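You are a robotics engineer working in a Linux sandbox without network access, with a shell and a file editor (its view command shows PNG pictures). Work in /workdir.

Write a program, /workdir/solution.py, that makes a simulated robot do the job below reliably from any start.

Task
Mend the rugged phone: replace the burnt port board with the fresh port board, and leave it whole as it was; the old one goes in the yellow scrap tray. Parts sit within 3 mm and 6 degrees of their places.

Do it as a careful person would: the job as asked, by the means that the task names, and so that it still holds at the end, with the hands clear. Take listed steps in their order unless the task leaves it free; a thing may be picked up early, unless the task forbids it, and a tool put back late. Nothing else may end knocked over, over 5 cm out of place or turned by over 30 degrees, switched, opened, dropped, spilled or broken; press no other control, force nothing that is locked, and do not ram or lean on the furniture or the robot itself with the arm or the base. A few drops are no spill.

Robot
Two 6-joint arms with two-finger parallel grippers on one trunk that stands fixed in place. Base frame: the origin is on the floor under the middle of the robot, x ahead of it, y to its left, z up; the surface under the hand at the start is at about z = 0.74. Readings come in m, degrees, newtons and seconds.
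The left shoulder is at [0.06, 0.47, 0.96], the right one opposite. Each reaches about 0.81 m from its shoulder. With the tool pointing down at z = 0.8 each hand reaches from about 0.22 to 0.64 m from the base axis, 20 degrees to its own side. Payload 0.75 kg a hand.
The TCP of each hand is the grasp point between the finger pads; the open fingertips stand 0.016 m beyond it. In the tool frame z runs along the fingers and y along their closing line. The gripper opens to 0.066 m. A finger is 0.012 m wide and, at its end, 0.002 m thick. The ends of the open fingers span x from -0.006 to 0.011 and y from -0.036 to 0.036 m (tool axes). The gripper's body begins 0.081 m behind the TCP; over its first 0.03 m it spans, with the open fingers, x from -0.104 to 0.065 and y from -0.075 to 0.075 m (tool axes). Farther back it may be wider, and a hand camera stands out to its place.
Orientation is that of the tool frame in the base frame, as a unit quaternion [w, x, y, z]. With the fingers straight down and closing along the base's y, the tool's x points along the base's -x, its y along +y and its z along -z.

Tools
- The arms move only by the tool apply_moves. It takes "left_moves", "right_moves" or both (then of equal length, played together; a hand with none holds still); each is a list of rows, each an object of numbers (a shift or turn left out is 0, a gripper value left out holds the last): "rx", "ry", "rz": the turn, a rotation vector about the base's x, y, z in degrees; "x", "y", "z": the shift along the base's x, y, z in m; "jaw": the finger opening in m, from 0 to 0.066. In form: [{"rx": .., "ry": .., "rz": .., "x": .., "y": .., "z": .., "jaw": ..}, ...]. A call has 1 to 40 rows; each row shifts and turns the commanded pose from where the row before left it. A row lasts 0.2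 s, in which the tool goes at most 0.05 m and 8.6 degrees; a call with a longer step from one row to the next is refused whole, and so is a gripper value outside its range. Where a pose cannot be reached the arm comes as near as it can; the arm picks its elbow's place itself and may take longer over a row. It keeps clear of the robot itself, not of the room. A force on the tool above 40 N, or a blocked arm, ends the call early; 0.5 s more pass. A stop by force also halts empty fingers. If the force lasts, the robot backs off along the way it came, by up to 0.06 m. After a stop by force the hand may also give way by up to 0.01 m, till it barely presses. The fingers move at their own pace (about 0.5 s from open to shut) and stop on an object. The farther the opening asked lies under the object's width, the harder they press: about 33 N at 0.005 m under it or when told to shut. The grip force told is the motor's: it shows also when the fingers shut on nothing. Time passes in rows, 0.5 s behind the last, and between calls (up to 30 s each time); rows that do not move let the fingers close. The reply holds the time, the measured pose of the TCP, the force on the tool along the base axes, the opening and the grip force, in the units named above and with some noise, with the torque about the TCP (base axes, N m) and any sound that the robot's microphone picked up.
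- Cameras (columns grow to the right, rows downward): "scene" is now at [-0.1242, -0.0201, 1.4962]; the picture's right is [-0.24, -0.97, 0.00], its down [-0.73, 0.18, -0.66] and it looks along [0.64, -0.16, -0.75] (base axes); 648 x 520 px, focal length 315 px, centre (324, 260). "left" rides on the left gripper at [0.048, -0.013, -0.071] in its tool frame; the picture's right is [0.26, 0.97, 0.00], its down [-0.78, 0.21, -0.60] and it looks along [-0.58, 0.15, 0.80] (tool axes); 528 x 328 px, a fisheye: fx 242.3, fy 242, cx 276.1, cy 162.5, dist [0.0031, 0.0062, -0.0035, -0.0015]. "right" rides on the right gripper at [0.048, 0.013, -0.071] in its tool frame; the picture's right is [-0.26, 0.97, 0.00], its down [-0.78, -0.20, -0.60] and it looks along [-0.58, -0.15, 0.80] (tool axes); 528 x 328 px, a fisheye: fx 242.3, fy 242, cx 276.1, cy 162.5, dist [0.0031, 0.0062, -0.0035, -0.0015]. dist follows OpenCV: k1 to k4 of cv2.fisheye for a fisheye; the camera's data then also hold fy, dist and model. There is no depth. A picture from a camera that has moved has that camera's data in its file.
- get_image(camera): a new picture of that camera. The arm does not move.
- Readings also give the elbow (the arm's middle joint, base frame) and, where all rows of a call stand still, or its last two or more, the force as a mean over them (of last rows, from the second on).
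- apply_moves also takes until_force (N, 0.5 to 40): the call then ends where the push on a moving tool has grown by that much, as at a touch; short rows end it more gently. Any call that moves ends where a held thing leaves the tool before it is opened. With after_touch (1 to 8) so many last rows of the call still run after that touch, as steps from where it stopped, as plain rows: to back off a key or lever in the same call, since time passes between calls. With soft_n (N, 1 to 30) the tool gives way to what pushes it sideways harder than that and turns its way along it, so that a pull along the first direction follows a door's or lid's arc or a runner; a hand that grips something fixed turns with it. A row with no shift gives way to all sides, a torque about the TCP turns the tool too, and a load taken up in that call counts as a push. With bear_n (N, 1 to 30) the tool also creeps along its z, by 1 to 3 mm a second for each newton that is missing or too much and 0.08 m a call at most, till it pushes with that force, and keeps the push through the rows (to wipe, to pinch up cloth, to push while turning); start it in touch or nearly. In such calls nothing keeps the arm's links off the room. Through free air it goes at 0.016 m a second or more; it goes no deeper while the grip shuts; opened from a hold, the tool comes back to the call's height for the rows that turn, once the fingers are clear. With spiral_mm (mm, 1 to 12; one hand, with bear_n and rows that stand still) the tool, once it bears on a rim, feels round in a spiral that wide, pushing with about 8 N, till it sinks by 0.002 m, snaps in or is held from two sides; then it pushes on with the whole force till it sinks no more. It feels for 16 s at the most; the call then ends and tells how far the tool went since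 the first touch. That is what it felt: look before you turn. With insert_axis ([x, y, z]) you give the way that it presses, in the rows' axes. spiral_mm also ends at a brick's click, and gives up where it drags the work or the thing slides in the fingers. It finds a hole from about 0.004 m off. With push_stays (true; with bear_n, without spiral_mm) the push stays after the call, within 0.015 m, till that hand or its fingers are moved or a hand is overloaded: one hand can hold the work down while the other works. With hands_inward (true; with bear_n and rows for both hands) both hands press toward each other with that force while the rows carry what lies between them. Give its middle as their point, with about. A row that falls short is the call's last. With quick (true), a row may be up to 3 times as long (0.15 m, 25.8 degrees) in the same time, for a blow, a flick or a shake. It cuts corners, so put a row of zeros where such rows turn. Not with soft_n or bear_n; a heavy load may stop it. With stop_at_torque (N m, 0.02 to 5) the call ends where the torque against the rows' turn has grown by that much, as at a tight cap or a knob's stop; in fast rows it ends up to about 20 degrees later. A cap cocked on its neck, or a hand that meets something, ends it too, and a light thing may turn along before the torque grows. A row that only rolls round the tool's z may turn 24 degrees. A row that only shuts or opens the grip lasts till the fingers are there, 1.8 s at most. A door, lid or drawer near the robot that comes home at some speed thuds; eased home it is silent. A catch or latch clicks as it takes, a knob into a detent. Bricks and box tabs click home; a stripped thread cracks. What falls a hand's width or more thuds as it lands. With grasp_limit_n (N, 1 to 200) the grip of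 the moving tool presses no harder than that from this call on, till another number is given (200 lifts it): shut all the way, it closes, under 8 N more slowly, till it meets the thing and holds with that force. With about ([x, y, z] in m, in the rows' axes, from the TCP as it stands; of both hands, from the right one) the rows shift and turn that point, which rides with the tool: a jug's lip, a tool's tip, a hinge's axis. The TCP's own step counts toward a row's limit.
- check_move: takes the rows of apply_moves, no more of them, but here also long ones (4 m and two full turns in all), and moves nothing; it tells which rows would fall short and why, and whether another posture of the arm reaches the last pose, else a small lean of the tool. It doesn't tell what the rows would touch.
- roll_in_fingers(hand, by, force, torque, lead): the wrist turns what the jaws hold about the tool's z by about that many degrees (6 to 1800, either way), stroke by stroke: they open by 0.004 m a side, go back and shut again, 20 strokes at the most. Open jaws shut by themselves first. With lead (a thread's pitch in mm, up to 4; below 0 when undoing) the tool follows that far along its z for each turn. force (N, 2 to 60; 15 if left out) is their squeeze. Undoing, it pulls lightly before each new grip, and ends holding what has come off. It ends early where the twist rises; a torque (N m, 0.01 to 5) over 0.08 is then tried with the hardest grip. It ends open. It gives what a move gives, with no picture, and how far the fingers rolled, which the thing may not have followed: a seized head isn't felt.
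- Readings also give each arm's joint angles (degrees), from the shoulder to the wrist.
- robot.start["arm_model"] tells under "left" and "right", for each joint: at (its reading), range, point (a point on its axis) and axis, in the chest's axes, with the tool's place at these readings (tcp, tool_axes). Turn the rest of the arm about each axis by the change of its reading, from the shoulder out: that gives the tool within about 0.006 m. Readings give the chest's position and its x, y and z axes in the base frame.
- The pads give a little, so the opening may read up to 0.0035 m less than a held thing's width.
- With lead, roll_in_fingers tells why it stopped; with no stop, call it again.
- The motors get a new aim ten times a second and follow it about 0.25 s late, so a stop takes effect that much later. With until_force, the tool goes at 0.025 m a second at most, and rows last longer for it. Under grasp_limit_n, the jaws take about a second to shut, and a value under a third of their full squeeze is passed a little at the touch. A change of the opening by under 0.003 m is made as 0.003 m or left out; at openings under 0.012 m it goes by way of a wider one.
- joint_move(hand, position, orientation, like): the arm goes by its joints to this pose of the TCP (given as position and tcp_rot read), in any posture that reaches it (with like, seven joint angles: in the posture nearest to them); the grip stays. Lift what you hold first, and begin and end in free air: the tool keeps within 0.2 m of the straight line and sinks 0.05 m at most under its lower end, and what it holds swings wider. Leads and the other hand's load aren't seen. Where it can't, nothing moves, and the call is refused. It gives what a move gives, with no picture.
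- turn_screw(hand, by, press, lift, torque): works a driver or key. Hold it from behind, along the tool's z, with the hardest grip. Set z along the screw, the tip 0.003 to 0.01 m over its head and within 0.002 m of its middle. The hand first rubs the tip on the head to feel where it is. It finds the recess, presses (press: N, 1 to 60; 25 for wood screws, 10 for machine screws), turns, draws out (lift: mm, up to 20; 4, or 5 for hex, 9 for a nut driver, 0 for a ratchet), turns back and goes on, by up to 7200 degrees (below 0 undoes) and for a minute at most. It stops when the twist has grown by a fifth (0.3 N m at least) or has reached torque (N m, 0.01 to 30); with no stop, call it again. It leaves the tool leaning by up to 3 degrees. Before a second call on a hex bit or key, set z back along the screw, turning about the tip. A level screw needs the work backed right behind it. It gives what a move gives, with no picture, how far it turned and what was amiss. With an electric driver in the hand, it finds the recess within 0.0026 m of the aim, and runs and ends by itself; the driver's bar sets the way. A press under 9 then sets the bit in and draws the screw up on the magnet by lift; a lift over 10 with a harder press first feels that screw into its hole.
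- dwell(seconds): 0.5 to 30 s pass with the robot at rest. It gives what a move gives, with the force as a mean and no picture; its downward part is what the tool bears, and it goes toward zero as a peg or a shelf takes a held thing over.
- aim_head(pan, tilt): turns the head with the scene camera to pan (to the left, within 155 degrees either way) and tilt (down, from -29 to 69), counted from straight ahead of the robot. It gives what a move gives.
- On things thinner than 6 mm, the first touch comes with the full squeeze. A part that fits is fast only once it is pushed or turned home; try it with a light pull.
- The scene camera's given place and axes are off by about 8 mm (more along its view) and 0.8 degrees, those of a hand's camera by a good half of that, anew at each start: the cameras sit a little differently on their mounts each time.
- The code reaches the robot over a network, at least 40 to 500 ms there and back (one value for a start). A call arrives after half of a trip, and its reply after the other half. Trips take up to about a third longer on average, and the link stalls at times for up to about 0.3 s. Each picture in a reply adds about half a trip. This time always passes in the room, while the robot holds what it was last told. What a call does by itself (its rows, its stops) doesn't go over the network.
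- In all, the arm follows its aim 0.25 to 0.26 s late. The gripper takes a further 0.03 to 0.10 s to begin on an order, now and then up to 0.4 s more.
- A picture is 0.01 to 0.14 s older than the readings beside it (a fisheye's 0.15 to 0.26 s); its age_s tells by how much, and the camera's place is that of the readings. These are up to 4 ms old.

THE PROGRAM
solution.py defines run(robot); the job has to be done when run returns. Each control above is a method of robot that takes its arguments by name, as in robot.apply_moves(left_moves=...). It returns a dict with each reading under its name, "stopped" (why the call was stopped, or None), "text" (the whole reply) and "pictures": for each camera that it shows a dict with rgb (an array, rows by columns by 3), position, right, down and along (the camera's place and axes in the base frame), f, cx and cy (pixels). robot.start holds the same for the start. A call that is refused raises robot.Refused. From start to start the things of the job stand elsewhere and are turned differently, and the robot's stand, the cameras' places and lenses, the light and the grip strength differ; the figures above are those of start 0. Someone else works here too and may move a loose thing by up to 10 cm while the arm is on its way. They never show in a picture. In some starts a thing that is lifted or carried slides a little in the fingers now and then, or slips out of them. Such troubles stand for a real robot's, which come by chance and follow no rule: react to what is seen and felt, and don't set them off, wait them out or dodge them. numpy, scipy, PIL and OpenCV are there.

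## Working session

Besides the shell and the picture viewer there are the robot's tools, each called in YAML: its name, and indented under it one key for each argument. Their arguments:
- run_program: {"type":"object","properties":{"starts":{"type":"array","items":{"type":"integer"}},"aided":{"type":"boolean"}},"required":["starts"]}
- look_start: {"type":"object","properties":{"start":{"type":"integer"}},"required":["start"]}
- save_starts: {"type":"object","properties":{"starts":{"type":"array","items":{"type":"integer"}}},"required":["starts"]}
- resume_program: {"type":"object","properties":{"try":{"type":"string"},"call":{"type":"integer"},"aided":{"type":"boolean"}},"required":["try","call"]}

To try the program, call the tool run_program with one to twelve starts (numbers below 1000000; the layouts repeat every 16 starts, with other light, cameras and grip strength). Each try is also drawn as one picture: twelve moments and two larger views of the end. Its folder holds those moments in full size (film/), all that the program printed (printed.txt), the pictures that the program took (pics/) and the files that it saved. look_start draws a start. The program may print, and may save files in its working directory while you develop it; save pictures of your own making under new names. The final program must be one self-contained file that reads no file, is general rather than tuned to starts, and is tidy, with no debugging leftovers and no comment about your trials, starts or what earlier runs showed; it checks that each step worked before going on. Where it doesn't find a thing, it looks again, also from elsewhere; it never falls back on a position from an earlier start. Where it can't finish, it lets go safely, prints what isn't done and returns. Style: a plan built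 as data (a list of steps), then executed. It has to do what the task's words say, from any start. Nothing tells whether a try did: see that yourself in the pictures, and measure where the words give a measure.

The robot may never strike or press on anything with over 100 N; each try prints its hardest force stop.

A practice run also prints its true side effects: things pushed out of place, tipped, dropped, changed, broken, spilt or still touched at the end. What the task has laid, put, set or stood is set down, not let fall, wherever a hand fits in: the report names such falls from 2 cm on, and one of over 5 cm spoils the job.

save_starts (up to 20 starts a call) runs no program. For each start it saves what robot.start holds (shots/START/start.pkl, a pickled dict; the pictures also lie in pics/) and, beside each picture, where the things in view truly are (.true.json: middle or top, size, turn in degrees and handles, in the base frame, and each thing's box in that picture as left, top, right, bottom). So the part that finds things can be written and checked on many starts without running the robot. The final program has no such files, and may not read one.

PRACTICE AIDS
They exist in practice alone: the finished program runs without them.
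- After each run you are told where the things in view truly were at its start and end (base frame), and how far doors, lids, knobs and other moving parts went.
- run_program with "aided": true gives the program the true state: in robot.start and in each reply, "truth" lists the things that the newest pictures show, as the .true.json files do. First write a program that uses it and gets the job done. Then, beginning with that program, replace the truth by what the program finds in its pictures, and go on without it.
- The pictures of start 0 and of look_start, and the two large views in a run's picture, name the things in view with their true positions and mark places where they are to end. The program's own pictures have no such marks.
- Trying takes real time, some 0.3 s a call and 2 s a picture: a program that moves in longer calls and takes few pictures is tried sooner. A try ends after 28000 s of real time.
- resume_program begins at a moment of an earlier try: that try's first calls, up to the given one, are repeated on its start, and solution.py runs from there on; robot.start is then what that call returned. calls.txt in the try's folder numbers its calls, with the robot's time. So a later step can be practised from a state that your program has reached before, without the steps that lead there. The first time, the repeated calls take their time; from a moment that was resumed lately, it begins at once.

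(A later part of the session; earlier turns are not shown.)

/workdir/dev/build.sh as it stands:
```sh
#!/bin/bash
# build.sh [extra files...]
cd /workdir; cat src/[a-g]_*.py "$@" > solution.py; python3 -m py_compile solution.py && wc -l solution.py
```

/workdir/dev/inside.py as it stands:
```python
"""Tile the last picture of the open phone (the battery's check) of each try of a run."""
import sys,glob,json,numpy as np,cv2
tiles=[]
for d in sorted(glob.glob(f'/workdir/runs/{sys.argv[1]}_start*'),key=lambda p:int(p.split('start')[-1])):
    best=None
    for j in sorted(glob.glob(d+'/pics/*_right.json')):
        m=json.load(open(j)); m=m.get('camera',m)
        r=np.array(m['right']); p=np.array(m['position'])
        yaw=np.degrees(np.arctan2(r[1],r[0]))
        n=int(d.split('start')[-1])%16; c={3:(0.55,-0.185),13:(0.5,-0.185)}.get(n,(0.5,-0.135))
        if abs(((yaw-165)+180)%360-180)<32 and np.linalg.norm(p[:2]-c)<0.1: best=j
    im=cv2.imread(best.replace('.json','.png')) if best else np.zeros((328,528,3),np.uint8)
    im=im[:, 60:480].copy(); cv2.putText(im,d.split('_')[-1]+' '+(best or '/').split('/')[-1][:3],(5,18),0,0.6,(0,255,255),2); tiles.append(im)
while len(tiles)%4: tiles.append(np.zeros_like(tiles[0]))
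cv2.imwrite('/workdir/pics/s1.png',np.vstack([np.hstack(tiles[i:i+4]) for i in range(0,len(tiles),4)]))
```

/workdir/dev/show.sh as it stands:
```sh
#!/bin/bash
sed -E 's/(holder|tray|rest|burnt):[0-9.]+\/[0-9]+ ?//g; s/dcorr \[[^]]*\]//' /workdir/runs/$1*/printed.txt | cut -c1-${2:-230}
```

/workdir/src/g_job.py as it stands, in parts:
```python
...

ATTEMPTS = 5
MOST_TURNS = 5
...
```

```bash
cd /workdir && sed -n '/== put the battery back/,/== press/p' runs/062_start120/log.txt | grep -v -e refit -e settle | cut -c1-150 | head -70; python3 dev/inside.py 062
```

```text
== put the battery back (t=262, call 207)
  268 #210 L66 pick_up tips [ -35.  -153.2   47.9] dc [-4.6  2.6  0.6  0.7  1.2  0.4] hold:0.95/293 phon:0.88/226 cove:0.95/394 batt:0.95/206 tray:0.7
  270 #212 L67 pick_up tips [ -29.4 -154.7    4. ] dc [-0.   0.1 -0.1  0.   0.1  0.1] hold:0.93/194 cove:0.92/394 batt:0.94/206
  270 #213 L68 pick_up tips [ -29.1 -154.7    4. ] dc [0. 0. 0. 0. 0. 0.] hold:0.93/196 cove:0.92/394 batt:0.95/206
  272 #215 L69 pick_up tips [ -31.8 -154.5   -7.8] dc [ 0.   0.  -0.1  0.  -0.   0. ] hold:0.94/175 cove:0.90/394 batt:0.97/206
  286 #226 L70 hold tips [ -28.8 -153.6   -7.1] dc [ 0.1 -0.  -0.1 -0.   0.  -0. ] hold:0.95/153 cove:0.90/380 batt:0.97/188
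  288 #228 L71 pick_up tips [ -29.4 -153.5    4.9] dc [ 0.2  0.1  0.1  0.  -0.  -0. ] batt:1.00/397 hold:0.94/177 phon:1.00/33 cove:0.92/380
         held [ -0.  -11.    2.9] at [ -18.9 -150.5    2.    -0.2    0.2  -74.2] w 0.0473 
       STOP stopped in row 7 (right hand): the held thing left the tool; the commanded pose is now the measured one
put the battery back: the battery slipped out of the fingers
  297 #235 L72 find tips [-108.7 -153.4  110.5] dc [ 0.8 -1.   0.2 -0.4 -0.3 -0.1] hold:0.93/338 phon:0.82/202 cove:0.97/395 burn:0.43/35 tray:0.99/10
      locate battery [ 471.9 -284.5  740.     0.    -0.   -73.9]
  303 #238 L73 examine tips [ -35.  -157.    47.3] dc [-1.2  0.9 -0.1  0.3  0.2  0.1] hold:0.96/294 phon:0.91/195 cove:0.95/393 tray:0.96/27
  305 #240 L74 examine tips [ -64.4 -187.8   47.4] dc [-0.3  0.5  0.2  0.1  0.2  0. ] hold:0.92/117 cove:0.94/393 burn:0.93/30 tray:0.90/52
  308 #243 L75 pick_up tips [ -31.2 -156.5   48.1] dc [ 0.7 -0.5 -0.3 -0.1 -0.2 -0.2] hold:0.96/276 phon:0.88/216 cove:0.95/393 batt:0.95/206
  311 #245 L76 pick_up tips [ -32.8 -155.9    5.7] dc [-0.8  0.2  0.   0.1  0.2  0.2] hold:0.95/202 cove:0.92/393 batt:0.95/206
  311 #246 L77 pick_up tips [ -32.4 -156.1    5.8] dc [ 0.5 -0.2  0.1 -0.  -0.1  0. ] hold:0.95/201 cove:0.92/393 batt:0.96/206
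  313 #248 L78 pick_up tips [ -33.4 -156.    -5.3] dc [ 0.   0.  -0.1  0.   0.   0. ] hold:0.95/182 cove:0.90/393 batt:0.98/206
  318 #253 L79 hold tips [ -32.5 -156.8   -7.6] dc [ 0.1  0.2 -0.2  0.1 -0.  -0. ] hold:0.94/148 cove:0.90/381 batt:0.97/189
  321 #255 L80 pick_up tips [ -30.8 -156.5    4.7] dc [ 0.  -0.1  0.1  0.  -0.   0. ] batt:1.00/394 hold:0.94/171 phon:0.96/23 cove:0.92/380
         held [ -0.  -13.3   2.4] at [ -18.1 -152.8    2.4    0.2   -0.1  -73.5] w 0.0473 
       STOP stopped in row 7 (right hand): the held thing left the tool; the commanded pose is now the measured one
put the battery back: the battery slipped out of the fingers
  330 #262 L81 find tips [-100.4 -152.5  112.1] dc [ 0.8 -1.   0.2 -0.5 -0.3 -0.2] hold:0.93/379 phon:0.77/278 cove:0.95/395 spea:0.90/39 burn:0.17/23
      locate battery [ 474.9 -283.7  740.     0.    -0.   -70. ]
  336 #265 L82 examine tips [ -32.3 -153.9   44.9] dc [-0.7  1.1  0.1  0.3  0.2  0.1] hold:0.96/311 phon:0.91/55 cove:0.94/393 tray:0.95/20
  338 #267 L83 examine tips [ -58.  -187.7   48.4] dc [-0.6  0.5  0.1  0.1  0.2  0. ] hold:0.98/87 phon:0.83/24 cove:0.95/393 burn:0.77/30 tray:0.96/5
  342 #270 L84 pick_up tips [ -30.5 -155.8   46.6] dc [ 0.5 -0.7 -0.3 -0.1 -0.2 -0.1] hold:0.96/290 phon:0.91/95 cove:0.95/393 tray:1.00/17 batt:0.95/
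  344 #272 L85 pick_up tips [ -29.  -156.2    4.9] dc [-0.2  0.2 -0.   0.1  0.1  0.1] hold:0.95/207 phon:0.61/18 cove:0.93/393 batt:0.97/206
  344 #273 L86 pick_up tips [ -29.  -156.3    4.9] dc [ 0. -0.  0.  0. -0.  0.] hold:0.95/207 phon:0.61/18 cove:0.92/393 batt:0.97/206
  346 #275 L87 pick_up tips [ -29.8 -157.    -4.8] dc [ 0.1  0.1 -0.   0.   0.  -0. ] hold:0.96/185 phon:0.65/17 cove:0.91/393 batt:0.99/206
  351 #280 L88 hold tips [ -27.7 -155.8   -7.6] dc [-0.1  0.1 -0.  -0.  -0.   0.1] hold:0.94/163 cove:0.91/393 batt:0.96/190
  354 #282 L89 pick_up tips [ -28.6 -155.9    4.9] dc [ 0.  -0.3 -0.1 -0.1  0.  -0. ] batt:1.00/386 hold:0.92/184 cove:0.92/393
         held [ -0.  -12.1   2.4] at [ -17.2 -151.8    2.4   -0.2    0.2  -70.1] w 0.0473 
       STOP stopped in row 8 (right hand): the held thing left the tool; the commanded pose is now the measured one
put the battery back: the battery slipped out of the fingers
  367 #290 L90 find tips [-94.3 -44.7 111. ] dc [ 2.9 -2.  -0.1 -0.8 -0.9 -0.3] hold:0.89/366 phon:0.90/565 cove:0.96/362 burn:0.96/46 tray:0.98/96 bo
      locate battery [ 497.5 -253.5  746.9    8.5    5.   -69.9]
  373 #293 L91 examine tips [ -11.4 -127.1   49.1] dc [-2.7  1.3 -0.1  0.5  0.7 -0. ] hold:0.79/198 phon:0.81/493 cove:0.91/395 spea:0.87/15
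  375 #295 L92 examine tips [ -37.2 -158.    48.6] dc [-0.2  0.7  0.6  0.2  0.   0.2] hold:0.92/246 phon:0.95/55 cove:0.95/393 tray:0.92/62 boar:0.94/
  379 #298 L93 pick_up tips [  -6.3 -131.4   50.7] dc [-0.6  1.4 -1.5  0.2  0.   0.2] hold:0.83/216 phon:0.83/526 cove:0.94/361 spea:0.96/71 boar:1.00
  381 #300 L94 pick_up tips [  -7.8 -126.6   13.3] dc [-0.1  0.   0.1  0.1  0.1  0. ] hold:0.77/154 phon:0.85/406 cove:0.92/349 spea:1.00/12 batt:0.94
  383 #302 L95 pick_up tips [  -5.6 -129.2   12.2] dc [-0.   0.1  0.1  0.   0.   0. ] hold:0.75/137 phon:0.84/354 cove:0.91/359 batt:0.94/206
  385 #304 L96 pick_up tips [  -6.4 -125.1    0.3] dc [-0.2 -0.2  0.1  0.   0.1  0. ] hold:0.74/125 phon:0.91/269 cove:0.89/344 batt:0.95/206
  390 #309 L97 hold tips [  -6.5 -125.7   -2.4] dc [ 0.   0.2 -0.1  0.1  0.1  0. ] hold:0.73/118 phon:0.90/223 cove:0.90/312 batt:0.92/188
  393 #311 L98 pick_up tips [  -6.7 -125.9    8.1] dc [ 0.1 -0.2 -0.1 -0.  -0.   0. ] batt:1.00/387 hold:0.83/108 phon:0.89/319 cove:0.89/288
         held [  0.1 -12.6   1.5] at [   5.2 -121.5    7.3    7.7    5.4  -70.6] w 0.0473 
  398 #314 L99 lay_aside tips [ -29.  -155.2   37.3] dc [ 0.7 -1.4  1.1 -0.3 -0.1 -0.3] batt:1.00/387 hold:0.92/218 phon:0.88/219 cove:0.93/295
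         held [  0.1 -12.6   1.5] at [ -16.8 -151.8   35.8    0.1   -0.2  -74.8] w 0.0473 
  400 #316 L100 lower tips [ -29.5 -155.2   -1.1] dc [ 0.1  0.3  0.1  0.1 -0.   0.2] batt:1.00/387 hold:0.93/164 phon:1.00/17 cove:0.91/382
         held [  0.1 -12.6   1.5] at [ -17.4 -151.7   -2.6    0.1   -0.1  -74.1] w 0.0473 
  402 #318 L101 lower tips [ -32.5 -155.7   -8. ] dc [-0.  -0.1  0.1 -0.1 -0.   0. ] batt:1.00/387 hold:0.93/152 cove:0.90/383
         held [  0.1 -12.6   1.5] at [ -20.4 -152.2   -9.5   -0.3    0.   -74.5] w 0.0473 
         RELEASE battery [ 0.    0.    0.48 -0.21  0.17 -0.  ]
  406 #321 L102 set_down tips [ -31.4 -155.    46.4] dc [ 0.3 -0.  -0.1  0.  -0.1 -0.2] hold:0.96/267 phon:0.87/212 cove:0.95/394 batt:0.95/206
  409 #324 L103 pick_up tips [ -34.4 -155.7   47. ] dc [-0.1 -0.2  0.  -0.1  0.  -0. ] hold:0.95/272 phon:0.87/211 cove:0.96/394 tray:0.72/18 batt:0.9
  412 #326 L104 pick_up tips [ -37.  -155.5    4.9] dc [-0.2  0.4 -0.1  0.1  0.2  0.2] hold:0.95/199 cove:0.91/394 batt:0.96/206
  413 #328 L105 pick_up tips [ -33.2 -154.     5.8] dc [ 0.  -0.2 -0.1 -0.1  0.  -0. ] hold:0.93/201 cove:0.92/394 batt:0.97/206
  415 #330 L106 pick_up tips [ -33.2 -153.6   -4.2] dc [-0.1  0.   0.  -0.  -0.   0. ] hold:0.94/184 cove:0.91/394 batt:0.99/206
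  424 #338 L107 hold tips [ -33.8 -153.3   -7. ] dc [ 0.1  0.   0.  -0.  -0.  -0. ] hold:0.94/156 cove:0.90/380 batt:0.97/188
  427 #340 L108 pick_up tips [ -31.  -153.7    6.3] dc [-0.  0.  0.  0.  0.  0.] batt:1.00/392 hold:0.92/180 phon:1.00/32 cove:0.92/380
         held [ -0.1 -11.1   3. ] at [ -20.3 -150.8    3.2   -0.3    0.1  -74.4] w 0.0473 
  433 #343 L109 put_in tips [-0.2  6.3 40.8] dc [ 2.6 -1.2 -0.4 -0.6 -0.7 -0.6] batt:1.00/392 hold:1.00/138 phon:0.81/169 cove:1.00/77 boar:1.00/65
         held [ -0.1 -11.1   3. ] at [-0.  17.4 37.6 -0.7 -0.5 -0.5] w 0.0473 
  435 #345 L110 put_in tips [ 0.9  5.9 14.7] dc [-0.2 -0.2 -0.1  0.   0.1  0. ] batt:1.00/392 hold:0.98/139 phon:0.83/353 cove:1.00/57 spea:0.68/31 bo
         held [ -0.1 -11.1   3. ] at [ 1.  17.  11.6 -0.2 -0.  -0.2] w 0.0473 
  438 #348 L111 put_in tips [ 0.1  6.5 14.8] dc [-0.1 -0.1  0.1 -0.  -0.   0. ] batt:1.00/392 hold:0.97/133 phon:0.82/344 cove:1.00/56 spea:0.65/31 bo
         held [ -0.1 -11.1   3. ] at [ 0.2 17.6 11.8 -0.2  0.  -0.1] w 0.0473 
         RELEASE battery [ 0.21 -0.35  4.8  -0.24  0.04 -0.06]
  444 #353 L112 examine tips [ 0.6  6.9 47.6] dc [ 0.2  0.3 -0.   0.  -0.  -0.1] hold:0.98/192 phon:0.83/515 cove:1.00/76 spea:0.77/52 tray:0.75/12 bo
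```

View /workdir/pics/s1.png

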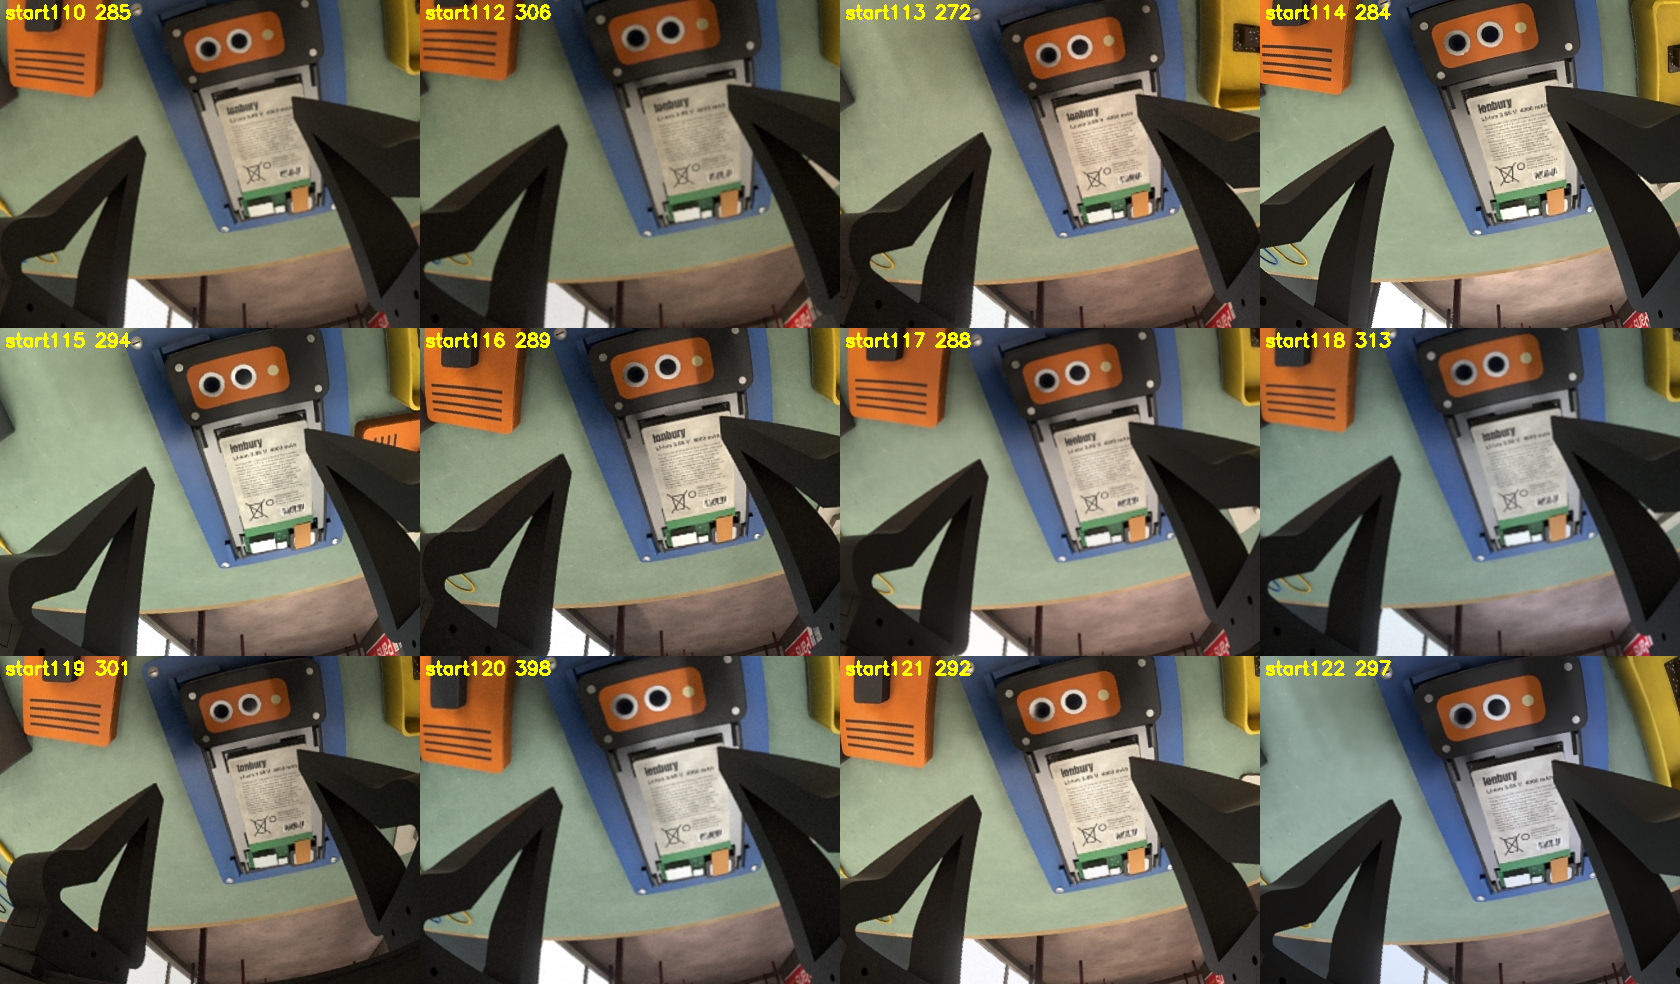

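```bash
cd /workdir && for r in 035 036 049 050 051 059 061 062; do echo "$r ($(ls -d runs/${r}_* | wc -l)): $(grep -H slipped runs/${r}_*/printed.txt | sed 's/runs\/[0-9]*_start//;s/\/printed.txt//;s/slipped out of the fingers//' | tr '\n' ';')"; done; cat dev/drops.py dev/tumble.py; grep -c SLID runs/06[12]*/log.txt | tr '\n' ' '
```

```text
035 (6): 
036 (12): 
049 (11): 
050 (12): 71:take the battery out: the battery ;
051 (12): 87:take the speaker out: the speaker ;
059 (12): 97:take the battery out: the battery ;97:put the battery back: the battery ;
061 (12): 109:take the battery out: the battery ;
062 (12): 112:put the battery back: the battery ;120:put the battery back: the battery ;120:put the battery back: the battery ;120:put the battery back: the battery ;


# ---- dev: injected drops
import random
RNG=random.Random(); DROP=dict(count=None,done=set(),step=None,chance=0.85,most=1)
def _hold(old,h,body):
    old(h,body)
    DROP['count']=RNG.randint(8,30) if DROP['step'] not in DROP['done'] and RNG.random()<DROP['chance'] else None
    DROP['done'].add(DROP['step'])
_wrap(Hand,'hold',_hold)
def _do2(old,j,step): DROP['step']=step.words; return old(j,step)
_wrap(Job,'do',_do2)
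def _play(old,a,rows,**o):
    j=JOB[0]; h=j.hand
    if h.held and DROP['count'] is not None and not o and not (h.held.name=='cover' and j.clipped()) and not any('jaw' in r for r in rows):
        if DROP['count']<len(rows):
            k=DROP['count']; DROP['count']=None
            r=[dict(x) for x in rows[:k+1]]; r[-1]['jaw']=min(a.width+0.008,0.066)
            old(a,r+[STILL]); old(a,[{'jaw':0.0}])
            print('      DROP',h.held.name,'at',mm(inverse(j.bench.things['phone'].pose)@h.pose@h.grip).round(0),'w',a.width)
            raise Trouble('the arm was stopped (injected)')
        DROP['count']-=len(rows)
    old(a,rows,**o)
_wrap(Arm,'play_rows',_play)
def _lose(old,b,name):
    print('      lose',name); old(b,name)
_wrap(Bench,'lose',_lose)
def _find(old,j,name):
    known=name in j.bench.things
    try: body=old(j,name)
    except Trouble as t:
        print('      NOTFOUND',name,[(t['centre'],t['yaw'],t['tilt']) for L in LOG[-11:] for t in L['truth'] or [] if t['name']==KEY[name] and 'centre' in t][:1])
        if 'found' in str(t): raise SystemError('stop')
        raise
    if not known: print('      FOUND',name,mm(body.pose).round(1),[(t['centre'],t['yaw'],t['tilt']) for t in j.robot.truth or [] if t['name']==KEY[name] and 'centre' in t])
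    return body
_wrap(Job,'find',_find)


# ---- dev: tumble the speaker again and again
import random
RNG=random.Random()
def truly(j):
    for L in LOG[::-1][:3]:
        for t in L['truth'] or []:
            if t['name']=='speaker module' and 'centre' in t: return t['centre'],t['yaw'],t['tilt']
def tumble(j):
    h=j.hand; body=j.find('speaker'); shape=body.shape; usual=shape.grasp
    for pitch in (-30,-20,-10,0,12):
        shape.grasp=usual._replace(pose=hand_pose((0,0,4*MM),0,pitch))
        if all(h.reaches(body.pose@raised(shape.grasp.pose,z)) for z in (0,0.045)): break
    j.pick_up(body); shape.grasp=usual
    spots=list(islice(j.spots('speaker'),400))
    while True:
        spot=RNG.choice(spots); at=hand_pose(spot[:3,3]+(0,0,RNG.uniform(0.03,0.04)),yaw_of(spot),RNG.uniform(45,58)+0*pitch)
        if h.reaches(at) and h.awkwardness(at,body)<30: break
    h.travel(at); h.glide(at); h.look()
    # flick
    step=hand_pose((0,0,0),yaw_of(spot))[:3,0]*-RNG.uniform(0.006,0.014)
    j.arm.play_rows([{'jaw':0.034},{'x':step[0],'y':step[1]},{'x':step[0],'y':step[1]},STILL]); j.arm.anchor()
    h.let_go(spot); h.rise(); j.bench.lose('speaker')
def main(robot):
    j=Job(robot)
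    for step in PLAN[:7]:
        if not j.do(step): return
    for k in range(5):
        print('== TUMBLE'); t=j.attempt(lambda: tumble(j))
        if t: print('tumble failed',t); _print('tumble failed',t); j.attempt(j.recover)
        n=len(LOG); t0=j.arm.time; ok=j.do(PLAN[6] if k<4 else PLAN[9])
        seen=[t['tilt'] for L in LOG[n:] if L['tag']=='examine' for t in L['truth'] or [] if t['name']=='speaker module'][::2]
        _print('tilts',seen,'ok',ok,truly(j),round(j.arm.time-t0))
        if not ok: return
runs/061_start100/log.txt:1 runs/061_start101/log.txt:1 runs/061_start102/log.txt:1 runs/061_start103/log.txt:2 runs/061_start104/log.txt:1 runs/061_start105/log.txt:1 runs/061_start106/log.txt:0 runs/061_start107/log.txt:0 runs/061_start108/log.txt:1 runs/061_start109/log.txt:3 runs/061_start111/log.txt:1 runs/061_start95/log.txt:3 runs/062_start110/log.txt:3 runs/062_start112/log.txt:1 runs/062_start113/log.txt:1 runs/062_start114/log.txt:0 runs/062_start115/log.txt:4 runs/062_start116/log.txt:0 runs/062_start117/log.txt:1 runs/062_start118/log.txt:1 runs/062_start119/log.txt:1 runs/062_start120/log.txt:2 runs/062_start121/log.txt:1 runs/062_start122/log.txt:1 
```

```bash
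cd /workdir && for r in 061_start109 062_start112; do grep -B7 -A1 "STOP" runs/$r/log.txt | cut -c1-170; done; echo; grep -B1 SLID runs/06[12]*/log.txt | grep -v '^--' | paste - - | grep -v "tips .* cove:[0-9./]* hold" | sed -E 's/runs\/06._start([0-9]+)\/log.txt.? +[0-9]+ #[0-9]+ /\1 /; s/tips .*dc \[[^]]*\] ([a-z]+:[0-9./]+).*SLID/\1/' | cut -c1-150; echo; for r in runs/06[12]_*; do echo -n "${r#*start}:$(grep -A1 'batt:[0-9./]* hold' $r/log.txt | grep -o 'w 0.04[0-9]*' | head -1 | cut -c6-) "; done
```

```text
   83 #59 L14 pick_up tips [ 0.   7.5 47. ] dc [ 0.4  0.7  0.7  0.3 -0.1  0.3] hold:1.00/171 phon:0.83/527 cove:0.99/174 batt:0.83/206 spea:0.73/52 burn:0.71/66 tray:1.00
   85 #61 L15 pick_up tips [ 0.9  7.2 25.3] dc [-0.   0.3 -0.2  0.1  0.   0. ] hold:0.98/162 phon:0.80/504 cove:0.99/148 batt:0.88/206 spea:0.86/51 burn:0.86/58
         settle H-1.1,-1.0,-2.9,0.0 H-1.6,-0.4,-2.0,-0.0 -> [-0.4  0.1 -0.5 -0.   0.1  0. ] wind 0.7
   88 #64 L16 pick_up tips [ 0.1  6.  22.9] dc [-0.2  0.   0.  -0.   0.   0. ] hold:0.98/162 phon:0.78/513 cove:0.99/148 batt:0.83/206 spea:0.84/51 burn:0.80/46
   90 #66 L17 pick_up tips [ 0.   5.9 11.4] dc [ 0.3  0.2 -0.1  0.  -0.   0. ] hold:0.98/159 phon:0.77/488 cove:0.99/122 batt:0.84/206 spea:0.92/52 burn:0.74/47
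         settle H-0.1,0.5,-2.1,-0.1 -> [-0.3  0.3 -0.1  0.1  0.  -0.1] wind 0.2
   96 #71 L18 hold tips [-0.6  5.8  9.6] dc [-0.2  0.   0.  -0.   0.  -0. ] hold:0.99/141 phon:0.72/443 cove:1.00/120 batt:0.91/188 spea:0.94/49 burn:0.73/48
       STOP stopped in row 7 (right hand): the held thing left the tool; the commanded pose is now the measured one
take the battery out: the battery slipped out of the fingers
  264 #209 L67 pick_up tips [ -47.3 -154.7    4.3] dc [ 0.3 -0.5 -0.3 -0.3  0.2 -0.2] hold:0.99/192 phon:0.71/38 cove:0.91/395 batt:0.96/203 tray:0.93/27
  264 #210 L68 pick_up tips [ -47.4 -154.7    4.3] dc [-0. -0.  0.  0.  0. -0.] hold:0.98/193 phon:0.76/38 cove:0.92/395 batt:0.97/203 tray:0.86/28
  267 #212 L69 pick_up tips [ -47.9 -154.7   -6.1] dc [ 0.1 -0.1  0.2 -0.  -0.1  0. ] hold:0.99/139 phon:0.67/36 cove:0.90/395 batt:0.98/203 tray:0.67/18
         settle H-0.8,0.4,-1.5,0.1 H0.8,0.1,1.3,-0.4 H-2.6,-0.8,-3.2,-0.1 -> [ 1.1  1.1  1.2  0.2 -0.2 -0.1] wind 0.3
  275 #219 L70 hold tips [ -48.3 -154.4   -8.9] dc [-0.  -0.1 -0.1 -0.   0.  -0. ] hold:0.98/131 cove:0.89/395 batt:0.98/188 tray:0.61/18
  277 #221 L71 pick_up tips [ -48.7 -153.7    5. ] dc [ 0.1  0.   0.1  0.   0.1 -0. ] batt:1.00/387 hold:0.98/186 cove:0.91/395 tray:0.96/52
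         held [ -0.1 -13.3   1.1] at [ -35.9 -150.5    3.9    0.1    0.2  -76.1] w 0.0472 
       STOP stopped in row 6 (right hand): the held thing left the tool; the commanded pose is now the measured one
put the battery back: the battery slipped out of the fingers

102 L10 lay_aside cove:1.00/279 [ 0.5 -7.5 14.8] at [  99.6 -133.    35.5    0.4   -0.5  -30.8] w 0.0508 
104 L72 put_in batt:0.99/400 [ -0.1 -11.9   7.2] at [ 0.6 18.1 27.8 -0.3 -1.1 -0.2] w 0.0471 
105 L11 lower cove:0.98/268 [ 1.5 -8.  15. ] at [ 110.6 -110.8   -4.6   -0.3   -0.   -15.7] w 0.0509 
109 L38 lay_aside spea:0.98/103 [0.5 0.2 7.6] at [-85.1  75.5  33.5   0.4   0.1  15.4] w 0.0188 
111 L10 lay_aside cove:0.99/275 [-0.2 -7.6 14. ] at [ 110.1 -115.2   37.9    0.3   -1.1  -16.2] w 0.0508 
110 L20 lay_aside batt:1.00/397 [ -0.1 -11.7   7.8] at [ -27.  -153.1   31.3    0.3   -0.9  -75.2] w 0.047 
110 L40 scrap burn:0.99/380 [14.  -1.8  6.8] at [-150.6  -65.3   35.4    0.5   -3.1   -0.7] w 0.0107 
112 L10 lay_aside cove:0.98/200 [ 0.3 -7.7 19.9] at [ 101.5 -134.7   30.2   -1.2   -0.7  -30.6] w 0.0508 
115 L20 lay_aside batt:1.00/396 [ -0.1 -11.9   6.6] at [  37.2 -149.9   30.4    0.8   -1.   -75.7] w 0.047 
115 L30 lay_aside spea:0.84/159 [0.7 0.2 6.6] at [ -39.5 -136.8   37.    -0.1   -1.3   -1.3] w 0.0189 
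117 L10 lay_aside cove:0.98/277 [ 0.2 -7.7 14.5] at [ 103.7 -127.9   35.2   -0.4   -0.1  -29.9] w 0.051 
121 L10 lay_aside cove:0.97/277 [-0.6 -7.7 14.8] at [ 105.4 -118.1   35.7    1.    -0.1  -29.8] w 0.0508 

100:471 101:47 102:471 103:472 104:471 105:47 106:471 107:47 108:47 109:472 111:47 95:47 110:47 112:472 113:47 114:471 115:47 116:471 117:473 118:47 119:47 120:473 121:471 122:471 
```

```bash
cd /workdir && sed -i 's/^ATTEMPTS = 5/ATTEMPTS = 8/' src/g_job.py && dev/build.sh dev/hooks.py dev/drops.py
```

```text
1763 solution.py
```

run_program:
  starts: [3,9,15,12]
  aided: true

```text
start 3: the program ran to its end; ended at 704 s after 482 calls; force stops 0; side effects: none; picture: runs/063_start3/film.png
truly, at the start (base frame, m): fresh port board middle [0.418, -0.067, 0.756], turned 163.0 degrees; orange back cover middle [0.55, -0.166, 0.768], turned 180.0 degrees; yellow scrap tray top [0.4, -0.255, 0.744], turned -180.0 degrees; board rest middle [0.418, -0.067, 0.746], turned 163.0 degrees; yellow scrap tray middle [0.4, -0.255, 0.752], turned -180.0 degrees; rugged phone middle [0.55, -0.185, 0.759], turned 180.0 degrees; leaflet middle [0.571, -0.526, 0.873], turned -172.0 degrees
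truly, at the end (base frame, m): fresh port board middle [0.55, -0.123, 0.761], turned -180.0 degrees; orange back cover middle [0.55, -0.166, 0.768], turned -180.0 degrees; burnt port board middle [0.396, -0.255, 0.748], turned -179.0 degrees; yellow scrap tray top [0.399, -0.256, 0.744], turned 180.0 degrees; yellow scrap tray middle [0.399, -0.256, 0.752], turned 180.0 degrees; board rest middle [0.418, -0.067, 0.746], turned 163.0 degrees; rugged phone middle [0.55, -0.185, 0.759], turned -180.0 degrees; leaflet middle [0.571, -0.526, 0.873], turned -172.0 degrees
take the cover off: the cover slipped out of the fingers
take the battery out: the battery slipped out of the fingers
put the burnt board in the tray: the arm was stopped (injected)
put the speaker back: the speaker slipped out of the fingers
put the battery back: the battery slipped out of the fingers
press the cover home: the cover slipped out of the fingers
The phone is mended, and the burnt board lies in the tray.

start 9: the program ran to its end; ended at 748 s after 569 calls; force stops 0; side effects: none; picture: runs/063_start9/film.png
truly, at the start (base frame, m): fresh port board middle [0.345, -0.08, 0.756], turned 170.0 degrees; orange back cover middle [0.5, -0.116, 0.768], turned 180.0 degrees; yellow scrap tray top [0.35, -0.205, 0.744], turned -180.0 degrees; board rest middle [0.345, -0.08, 0.746], turned 170.0 degrees; rugged phone middle [0.5, -0.135, 0.759], turned 180.0 degrees; leaflet middle [0.543, -0.436, 0.873], turned 162.0 degrees; yellow scrap tray middle [0.35, -0.205, 0.752], turned -180.0 degrees
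truly, at the end (base frame, m): fresh port board middle [0.5, -0.072, 0.761], turned -180.0 degrees; orange back cover middle [0.5, -0.115, 0.768], turned -180.0 degrees; burnt port board middle [0.347, -0.206, 0.748], turned -179.0 degrees; yellow scrap tray top [0.35, -0.205, 0.744], turned -180.0 degrees; board rest middle [0.345, -0.08, 0.746], turned 170.0 degrees; yellow scrap tray middle [0.35, -0.205, 0.752], turned -180.0 degrees; rugged phone middle [0.5, -0.135, 0.759], turned -180.0 degrees; leaflet middle [0.543, -0.436, 0.873], turned 162.0 degrees
take the cover off: the cover slipped out of the fingers
take the battery out: the battery slipped out of the fingers
take the speaker out: the speaker slipped out of the fingers
put the burnt board in the tray: the burnt board slipped out of the fingers
put the fresh board in: the fresh board slipped out of the fingers
put the speaker back: the speaker slipped out of the fingers
put the battery back: the battery slipped out of the fingers
press the cover home: the cover slipped out of the fingers
The phone is mended, and the burnt board lies in the tray.

start 15: the program ran to its end; ended at 919 s after 630 calls; force stops 0; side effects: none; picture: runs/063_start15/film.png
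truly, at the start (base frame, m): fresh port board middle [0.343, -0.038, 0.756], turned -165.0 degrees; orange back cover middle [0.5, -0.116, 0.768], turned 180.0 degrees; yellow scrap tray top [0.35, -0.205, 0.744], turned -180.0 degrees; leaflet middle [0.52, -0.443, 0.873], turned 168.0 degrees; board rest middle [0.343, -0.038, 0.746], turned -165.0 degrees; yellow scrap tray middle [0.35, -0.205, 0.752], turned -180.0 degrees; rugged phone middle [0.5, -0.135, 0.759], turned 180.0 degrees
truly, at the end (base frame, m): fresh port board middle [0.5, -0.073, 0.761], turned -180.0 degrees; orange back cover middle [0.5, -0.116, 0.768], turned -180.0 degrees; burnt port board middle [0.351, -0.205, 0.748], turned 180.0 degrees; yellow scrap tray top [0.35, -0.206, 0.744], turned 180.0 degrees; board rest middle [0.343, -0.038, 0.746], turned -165.0 degrees; yellow scrap tray middle [0.35, -0.206, 0.752], turned 180.0 degrees; rugged phone middle [0.5, -0.135, 0.759], turned -180.0 degrees; leaflet middle [0.52, -0.443, 0.873], turned 168.0 degrees
take the cover off: the cover slipped out of the fingers
take the battery out: the battery slipped out of the fingers
take the speaker out: the speaker slipped out of the fingers
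put the fresh board in: the arm was stopped (injected)
put the speaker back: the speaker slipped out of the fingers
put the battery back: the battery slipped out of the fingers
put the battery back: the battery slipped out of the fingers
press the cover home: the cover slipped out of the fingers
The phone is mended, and the burnt board lies in the tray.

start 12: the program ran to its end; ended at 1132 s after 694 calls; force stops 0; side effects: none; picture: runs/063_start12/film.png
truly, at the start (base frame, m): fresh port board middle [0.344, -0.02, 0.756], turned 169.0 degrees; orange back cover middle [0.5, -0.116, 0.768], turned 180.0 degrees; yellow scrap tray top [0.35, -0.205, 0.744], turned -180.0 degrees; board rest middle [0.344, -0.02, 0.746], turned 169.0 degrees; yellow scrap tray middle [0.35, -0.205, 0.752], turned -180.0 degrees; leaflet middle [0.544, -0.433, 0.873], turned -174.0 degrees; rugged phone middle [0.5, -0.135, 0.759], turned 180.0 degrees
truly, at the end (base frame, m): fresh port board middle [0.5, -0.073, 0.761], turned 180.0 degrees; orange back cover middle [0.5, -0.116, 0.768], turned -180.0 degrees; burnt port board middle [0.348, -0.206, 0.748], turned -179.0 degrees; yellow scrap tray top [0.35, -0.206, 0.744], turned 180.0 degrees; yellow scrap tray middle [0.35, -0.206, 0.752], turned 180.0 degrees; board rest middle [0.344, -0.02, 0.746], turned 169.0 degrees; rugged phone middle [0.5, -0.135, 0.759], turned -180.0 degrees; leaflet middle [0.544, -0.433, 0.873], turned -174.0 degrees
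take the cover off: the cover slipped out of the fingers
take the battery out: the battery slipped out of the fingers
take the speaker out: the speaker slipped out of the fingers
put the burnt board in the tray: the arm was stopped (injected)
put the burnt board in the tray: the burnt board slipped out of the fingers
put the fresh board in: the fresh board slipped out of the fingers
put the speaker back: the speaker slipped out of the fingers
put the speaker back: something holds the hand back
put the speaker back: something holds the hand back
put the battery back: the battery slipped out of the fingers
press the cover home: the cover slipped out of the fingers
The phone is mended, and the burnt board lies in the tray.
```

```bash
cd /workdir && sed -n '/== put the speaker back/,/== put the battery/p' runs/063_start12/log.txt | grep -v -e '  refit ' | cut -c1-230 | sed -n '9,48p'; dev/build.sh dev/hooks.py dev/tumble.py
```

```text
  561 #351 L107 pick_up tips [-72.6 124.    9.4] dc [ 0.   0.   0.2  0.  -0.  -0. ] spea:1.00/172 hold:0.85/181 phon:0.66/456 boar:1.00/52 cove:0.72/25 fres:0.89/111
         held [-0.1  0.1  4.2] at [-72.4 124.1   5.3  -0.   -0.4  59.1] w 0.0188 [([0.428, -0.012, 0.759], -121.0, 0)]
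      DROP speaker at [-37.  82.  36.  -0.   1.  22.] w 0.0
      lose speaker
put the speaker back: the speaker slipped out of the fingers
  575 #360 L108 find tips [-127.1   83.5  111.2] dc [ 2.2 -1.7  0.3 -0.2 -0.7 -0.3] hold:0.97/274 phon:0.84/862 tray:0.97/183 boar:1.00/88 cove:0.99/350 batt:0.95/151 burn:0.93/107 fres:0.94/120
      locate speaker [441.7  -2.  740.    0.   -0.   10.4]
  584 #363 L109 examine tips [-51.5 138.5  45.4] dc [-1.   1.7  0.9  0.4  0.2 -0.1] hold:0.92/331 phon:0.83/768 cove:0.99/96 batt:0.97/35 fres:1.00/29
  587 #365 L110 examine tips [-85.2 113.3  46.8] dc [ 0.2 -0.1 -0.2  0.   0.1  0.2] hold:0.89/389 phon:0.82/603 tray:1.00/20 boar:1.00/43 cove:0.86/200 fres:1.00/88
      FORM upturned speaker 10 [([0.448, 0.004, 0.744], -171.0, 180)]
         refit_askew speaker 1.00/0 [-51.2 139.4 -10.    0.   -0.   10.2] [([0.448, 0.004, 0.744], -171.0, 180)]
      FOUND speaker [441.5  -1.5 740.    0.    0.   10.6] [([0.448, 0.004, 0.744], -171.0, 180)]
  595 #368 L111 pick_up tips [-51.4 134.4  41.3] dc [-2.2 -1.2 -3.9 -0.8  1.1  0.5] hold:0.91/89 phon:0.78/235 boar:1.00/92 cove:0.56/82 fres:0.86/29 spea:1.00/51
  598 #370 L112 pick_up tips [-52.9 138.    3.5] dc [-0.7  0.5  0.   0.1  0.   0.1] hold:0.86/66 phon:0.50/121 boar:1.00/98 cove:0.69/29 fres:1.00/15 spea:1.00/50
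         settle H2.0,-1.0,-0.4,-0.6 H-3.4,0.8,-1.4,0.3 -> [-0.2 -0.1 -0.6  0.1 -0.   0. ] wind 1.2
  602 #373 L113 pick_up tips [-50.6 137.2   3.7] dc [-0.2  0.1  0.1  0.   0.1 -0. ] hold:0.84/69 phon:0.52/113 boar:1.00/99 cove:0.75/28 fres:0.95/22 spea:1.00/51
  604 #375 L114 pick_up tips [-51.  136.5  -4.7] dc [-0.2  0.  -0.   0.  -0.  -0. ] hold:0.76/63 phon:0.58/97 boar:1.00/102 cove:0.68/19 spea:1.00/51
         settle H0.3,0.5,-1.6,0.1 -> [ 1.2 -0.1  0.4  0.1 -0.  -0.3] wind 0.2
  610 #380 L115 hold tips [-50.4 138.2  -5.5] dc [ 0.1  0.2 -0.1  0.1 -0.   0. ] hold:0.77/57 phon:0.56/70 boar:1.00/107 spea:1.00/29
  613 #382 L116 pick_up tips [-51.4 137.4   8.8] dc [ 0.3 -0.1  0.  -0.  -0.   0. ] spea:1.00/29 hold:0.83/65 phon:0.68/120 boar:1.00/103 cove:0.54/26 fres:1.00/23
         held [ 0.5 -1.1  4.5] at [-52.1 138.3   4.3  -0.   -0.1  10.5] w 0.0209 [([0.449, 0.004, 0.759], -170.0, 180)]
  621 #385 L117 turn_over tips [-72.5  86.7  48. ] dc [ 3.4  0.5  3.7  0.6 -1.3 -0.5] spea:0.90/29 hold:0.95/274 phon:0.80/472 tray:0.96/69 cove:0.87/189 burn:0.76/29 fres:1.00/71
         held [ 0.5 -1.1  4.5] at [-70.2  86.2  44.  -34.1 -34.4  83.7] w 0.0209 [([0.426, -0.049, 0.797], -91.0, 137)]
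  624 #387 L118 turn_over tips [-74.8  88.   49.3] dc [-0.3  1.7  1.4  0.7  0.   0.4] spea:0.76/29 hold:0.98/266 phon:0.84/532 tray:1.00/38 cove:0.90/162 batt:0.95/21 fres:0.71/14
         SLID [ 0.5 -1.5  4.4] at [-71.7  87.5  45.8 -46.4 -47.3  80. ] w 0.0209 [([0.425, -0.047, 0.798], -90.0, 120)]
  628 #389 L119 turn_over tips [-76.1  88.5  47.3] dc [-0.8  2.2  1.   0.7  0.1  0.5] spea:0.90/29 hold:0.98/294 phon:0.82/732 tray:1.00/25 cove:0.99/144 batt:0.65/141 fres:0.86/29
         held [ 0.5 -1.5  4.4] at [-72.2  88.   44.9 -59.4 -60.5  73.9] w 0.0208 [([0.423, -0.047, 0.795], -90.0, 103)]
  631 #391 L120 lower tips [-74.   88.1   7.2] dc [ 0.1  0.6 -0.3  0.1 -0.3  0.3] spea:0.68/28 hold:0.93/83 phon:0.79/321 tray:1.00/19 boar:1.00/41 cove:0.75/162 fres:0.73/49
         held [ 0.5 -1.5  4.4] at [-70.   87.6   4.9 -60.7 -60.4  73.8] w 0.0208 [([0.425, -0.048, 0.756], -90.0, 103)]
  633 #393 L121 lower tips [-74.   88.3   2.1] dc [ 0.3  0.2 -0.3 -0.1 -0.1  0.1] spea:0.76/29 hold:0.83/75 phon:0.65/324 tray:0.96/25 boar:0.83/46 cove:0.76/147 fres:0.53/45
         held [ 0.5 -1.5  4.4] at [-70.   87.6  -0.3 -61.3 -59.2  73. ] w 0.0208 [([0.424, -0.051, 0.751], -91.0, 103)]
         RELEASE speaker [  3.49  -1.45   9.75 -60.68 -60.16  74.15]
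      lose speaker
  642 #398 L122 find tips [-160.5   77.7  107.2] dc [ 1.2 -6.7 -2.3 -1.7  0.1 -1.4] hold:0.99/317 phon:0.82/1039 tray:0.92/138 boar:1.00/121 cove:1.00/392 batt:0.96/202 burn:0.94/113 fres:0.95/119
      locate upturned speaker [460.1 -73.6 762.4   1.8 -33.5  13.1]
  651 #401 L123 examine tips [-33.4  66.8  43.9] dc [-0.8  1.7  0.3  0.3  0.3  0.1] hold:0.79/339 phon:0.84/854 cove:0.94/51 batt:1.00/35 fres:0.83/106
  654 #403 L124 examine tips [-67.8  38.4  47.4] dc [ 0.3 -0.  -0.2 -0.   0.   0.2] hold:1.00/349 phon:0.87/645 tray:1.00/41 boar:0.91/22 cove:0.99/78 fres:0.88/101
      FORM speaker on edge 4 [([0.422, -0.051, 0.75], -91.0, 90)]
         refit_askew speaker 0.64/0 [-37.4  62.3  12.3   3.5 -42.4   1. ] [([0.422, -0.051, 0.75], -91.0, 90)]
  661 #406 L125 find tips [-120.3    6.9  110.6] dc [ 0.2 -1.2 -0.5 -0.4 -0.1 -0.1] hold:0.99/392 phon:0.91/981 tray:1.00/68 boar:1.00/101 cove:0.93/327 batt:0.96/204 fres:0.93/99
1761 solution.py
```

run_program:
  starts: [7,2]
  aided: true

```text
start 7: the program ran to its end; ended at 1361 s after 749 calls; force stops 0; side effects: none; picture: runs/064_start7/film.png
truly, at the start (base frame, m): fresh port board middle [0.329, -0.042, 0.756], turned -175.0 degrees; orange back cover middle [0.5, -0.116, 0.768], turned 180.0 degrees; yellow scrap tray top [0.35, -0.205, 0.744], turned -180.0 degrees; board rest middle [0.329, -0.042, 0.746], turned -175.0 degrees; leaflet middle [0.536, -0.478, 0.873], turned 173.0 degrees; yellow scrap tray middle [0.35, -0.205, 0.752], turned -180.0 degrees; rugged phone middle [0.5, -0.135, 0.759], turned 180.0 degrees
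truly, at the end (base frame, m): fresh port board middle [0.329, -0.042, 0.756], turned -175.0 degrees; speaker module middle [0.483, -0.073, 0.762], turned 0.0 degrees; large battery middle [0.379, -0.118, 0.745], turned 91.0 degrees; orange back cover middle [0.502, -0.29, 0.751], turned 90.0 degrees; burnt port board middle [0.499, -0.073, 0.761], turned -180.0 degrees; yellow scrap tray top [0.35, -0.205, 0.744], turned -180.0 degrees; rugged phone middle [0.5, -0.135, 0.759], turned -180.0 degrees; board rest middle [0.329, -0.042, 0.746], turned -175.0 degrees; yellow scrap tray middle [0.35, -0.205, 0.752], turned -180.0 degrees; yellow plug middle [0.822, -0.133, 0.745], turned -180.0 degrees; leaflet middle [0.536, -0.478, 0.873], turned 173.0 degrees; yellow lead middle [0.85, -0.042, 0.743]; yellow plug middle [0.878, -0.133, 0.745], turned 180.0 degrees
tilts [180, 180, 90, 0] ok True ([0.41, -0.067, 0.744], 105.0, 0) 291
tilts [0] ok True ([0.409, -0.065, 0.744], 105.0, 0) 61
tilts [0] ok True ([0.409, -0.065, 0.744], 105.0, 0) 64
tilts [180, 180, 90, 90, 0] ok True ([0.409, -0.065, 0.744], -75.0, 0) 301
tilts [180, 90, 90, 0, 0] ok True ([0.483, -0.073, 0.762], 0.0, 0) 229

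start 2: the program ran to its end; ended at 536 s after 367 calls; force stops 1, the hardest at 43 N; side effects: none; picture: runs/064_start2/film.png
truly, at the start (base frame, m): fresh port board middle [0.354, -0.047, 0.756], turned -153.0 degrees; orange back cover middle [0.5, -0.116, 0.768], turned 180.0 degrees; yellow scrap tray top [0.357, -0.163, 0.744], turned -176.0 degrees; leaflet middle [0.527, -0.493, 0.873], turned -174.0 degrees; board rest middle [0.354, -0.047, 0.746], turned -153.0 degrees; yellow scrap tray middle [0.357, -0.163, 0.752], turned -176.0 degrees; rugged phone middle [0.5, -0.135, 0.759], turned 180.0 degrees
truly, at the end (base frame, m): fresh port board middle [0.354, -0.047, 0.756], turned -153.0 degrees; speaker module middle [0.425, -0.092, 0.744], turned -180.0 degrees; large battery middle [0.39, -0.276, 0.745], turned -180.0 degrees; orange back cover middle [0.499, -0.291, 0.751], turned 90.0 degrees; burnt port board middle [0.5, -0.073, 0.761], turned -180.0 degrees; yellow scrap tray top [0.356, -0.169, 0.744], turned -178.0 degrees; rugged phone middle [0.5, -0.135, 0.759], turned -180.0 degrees; board rest middle [0.354, -0.047, 0.746], turned -153.0 degrees; yellow scrap tray middle [0.356, -0.169, 0.752], turned -178.0 degrees; leaflet middle [0.527, -0.493, 0.873], turned -174.0 degrees; yellow lead middle [0.85, -0.042, 0.743]
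take the speaker out: something holds the hand back
take the speaker out: something holds the hand back
take the speaker out: the speaker isn't where it was
take the speaker out: something holds the hand back
take the speaker out: something holds the hand back
take the speaker out: the arm was stopped in row 4 (right hand): the force on the tool passed its limit at 43 N (the readings are from after the stop)
take the speaker out: something holds the hand back
take the speaker out: something holds the hand back
tilts [180, 180, 180, 180] ok False ([0.425, -0.092, 0.744], -180.0, 180) 344
```

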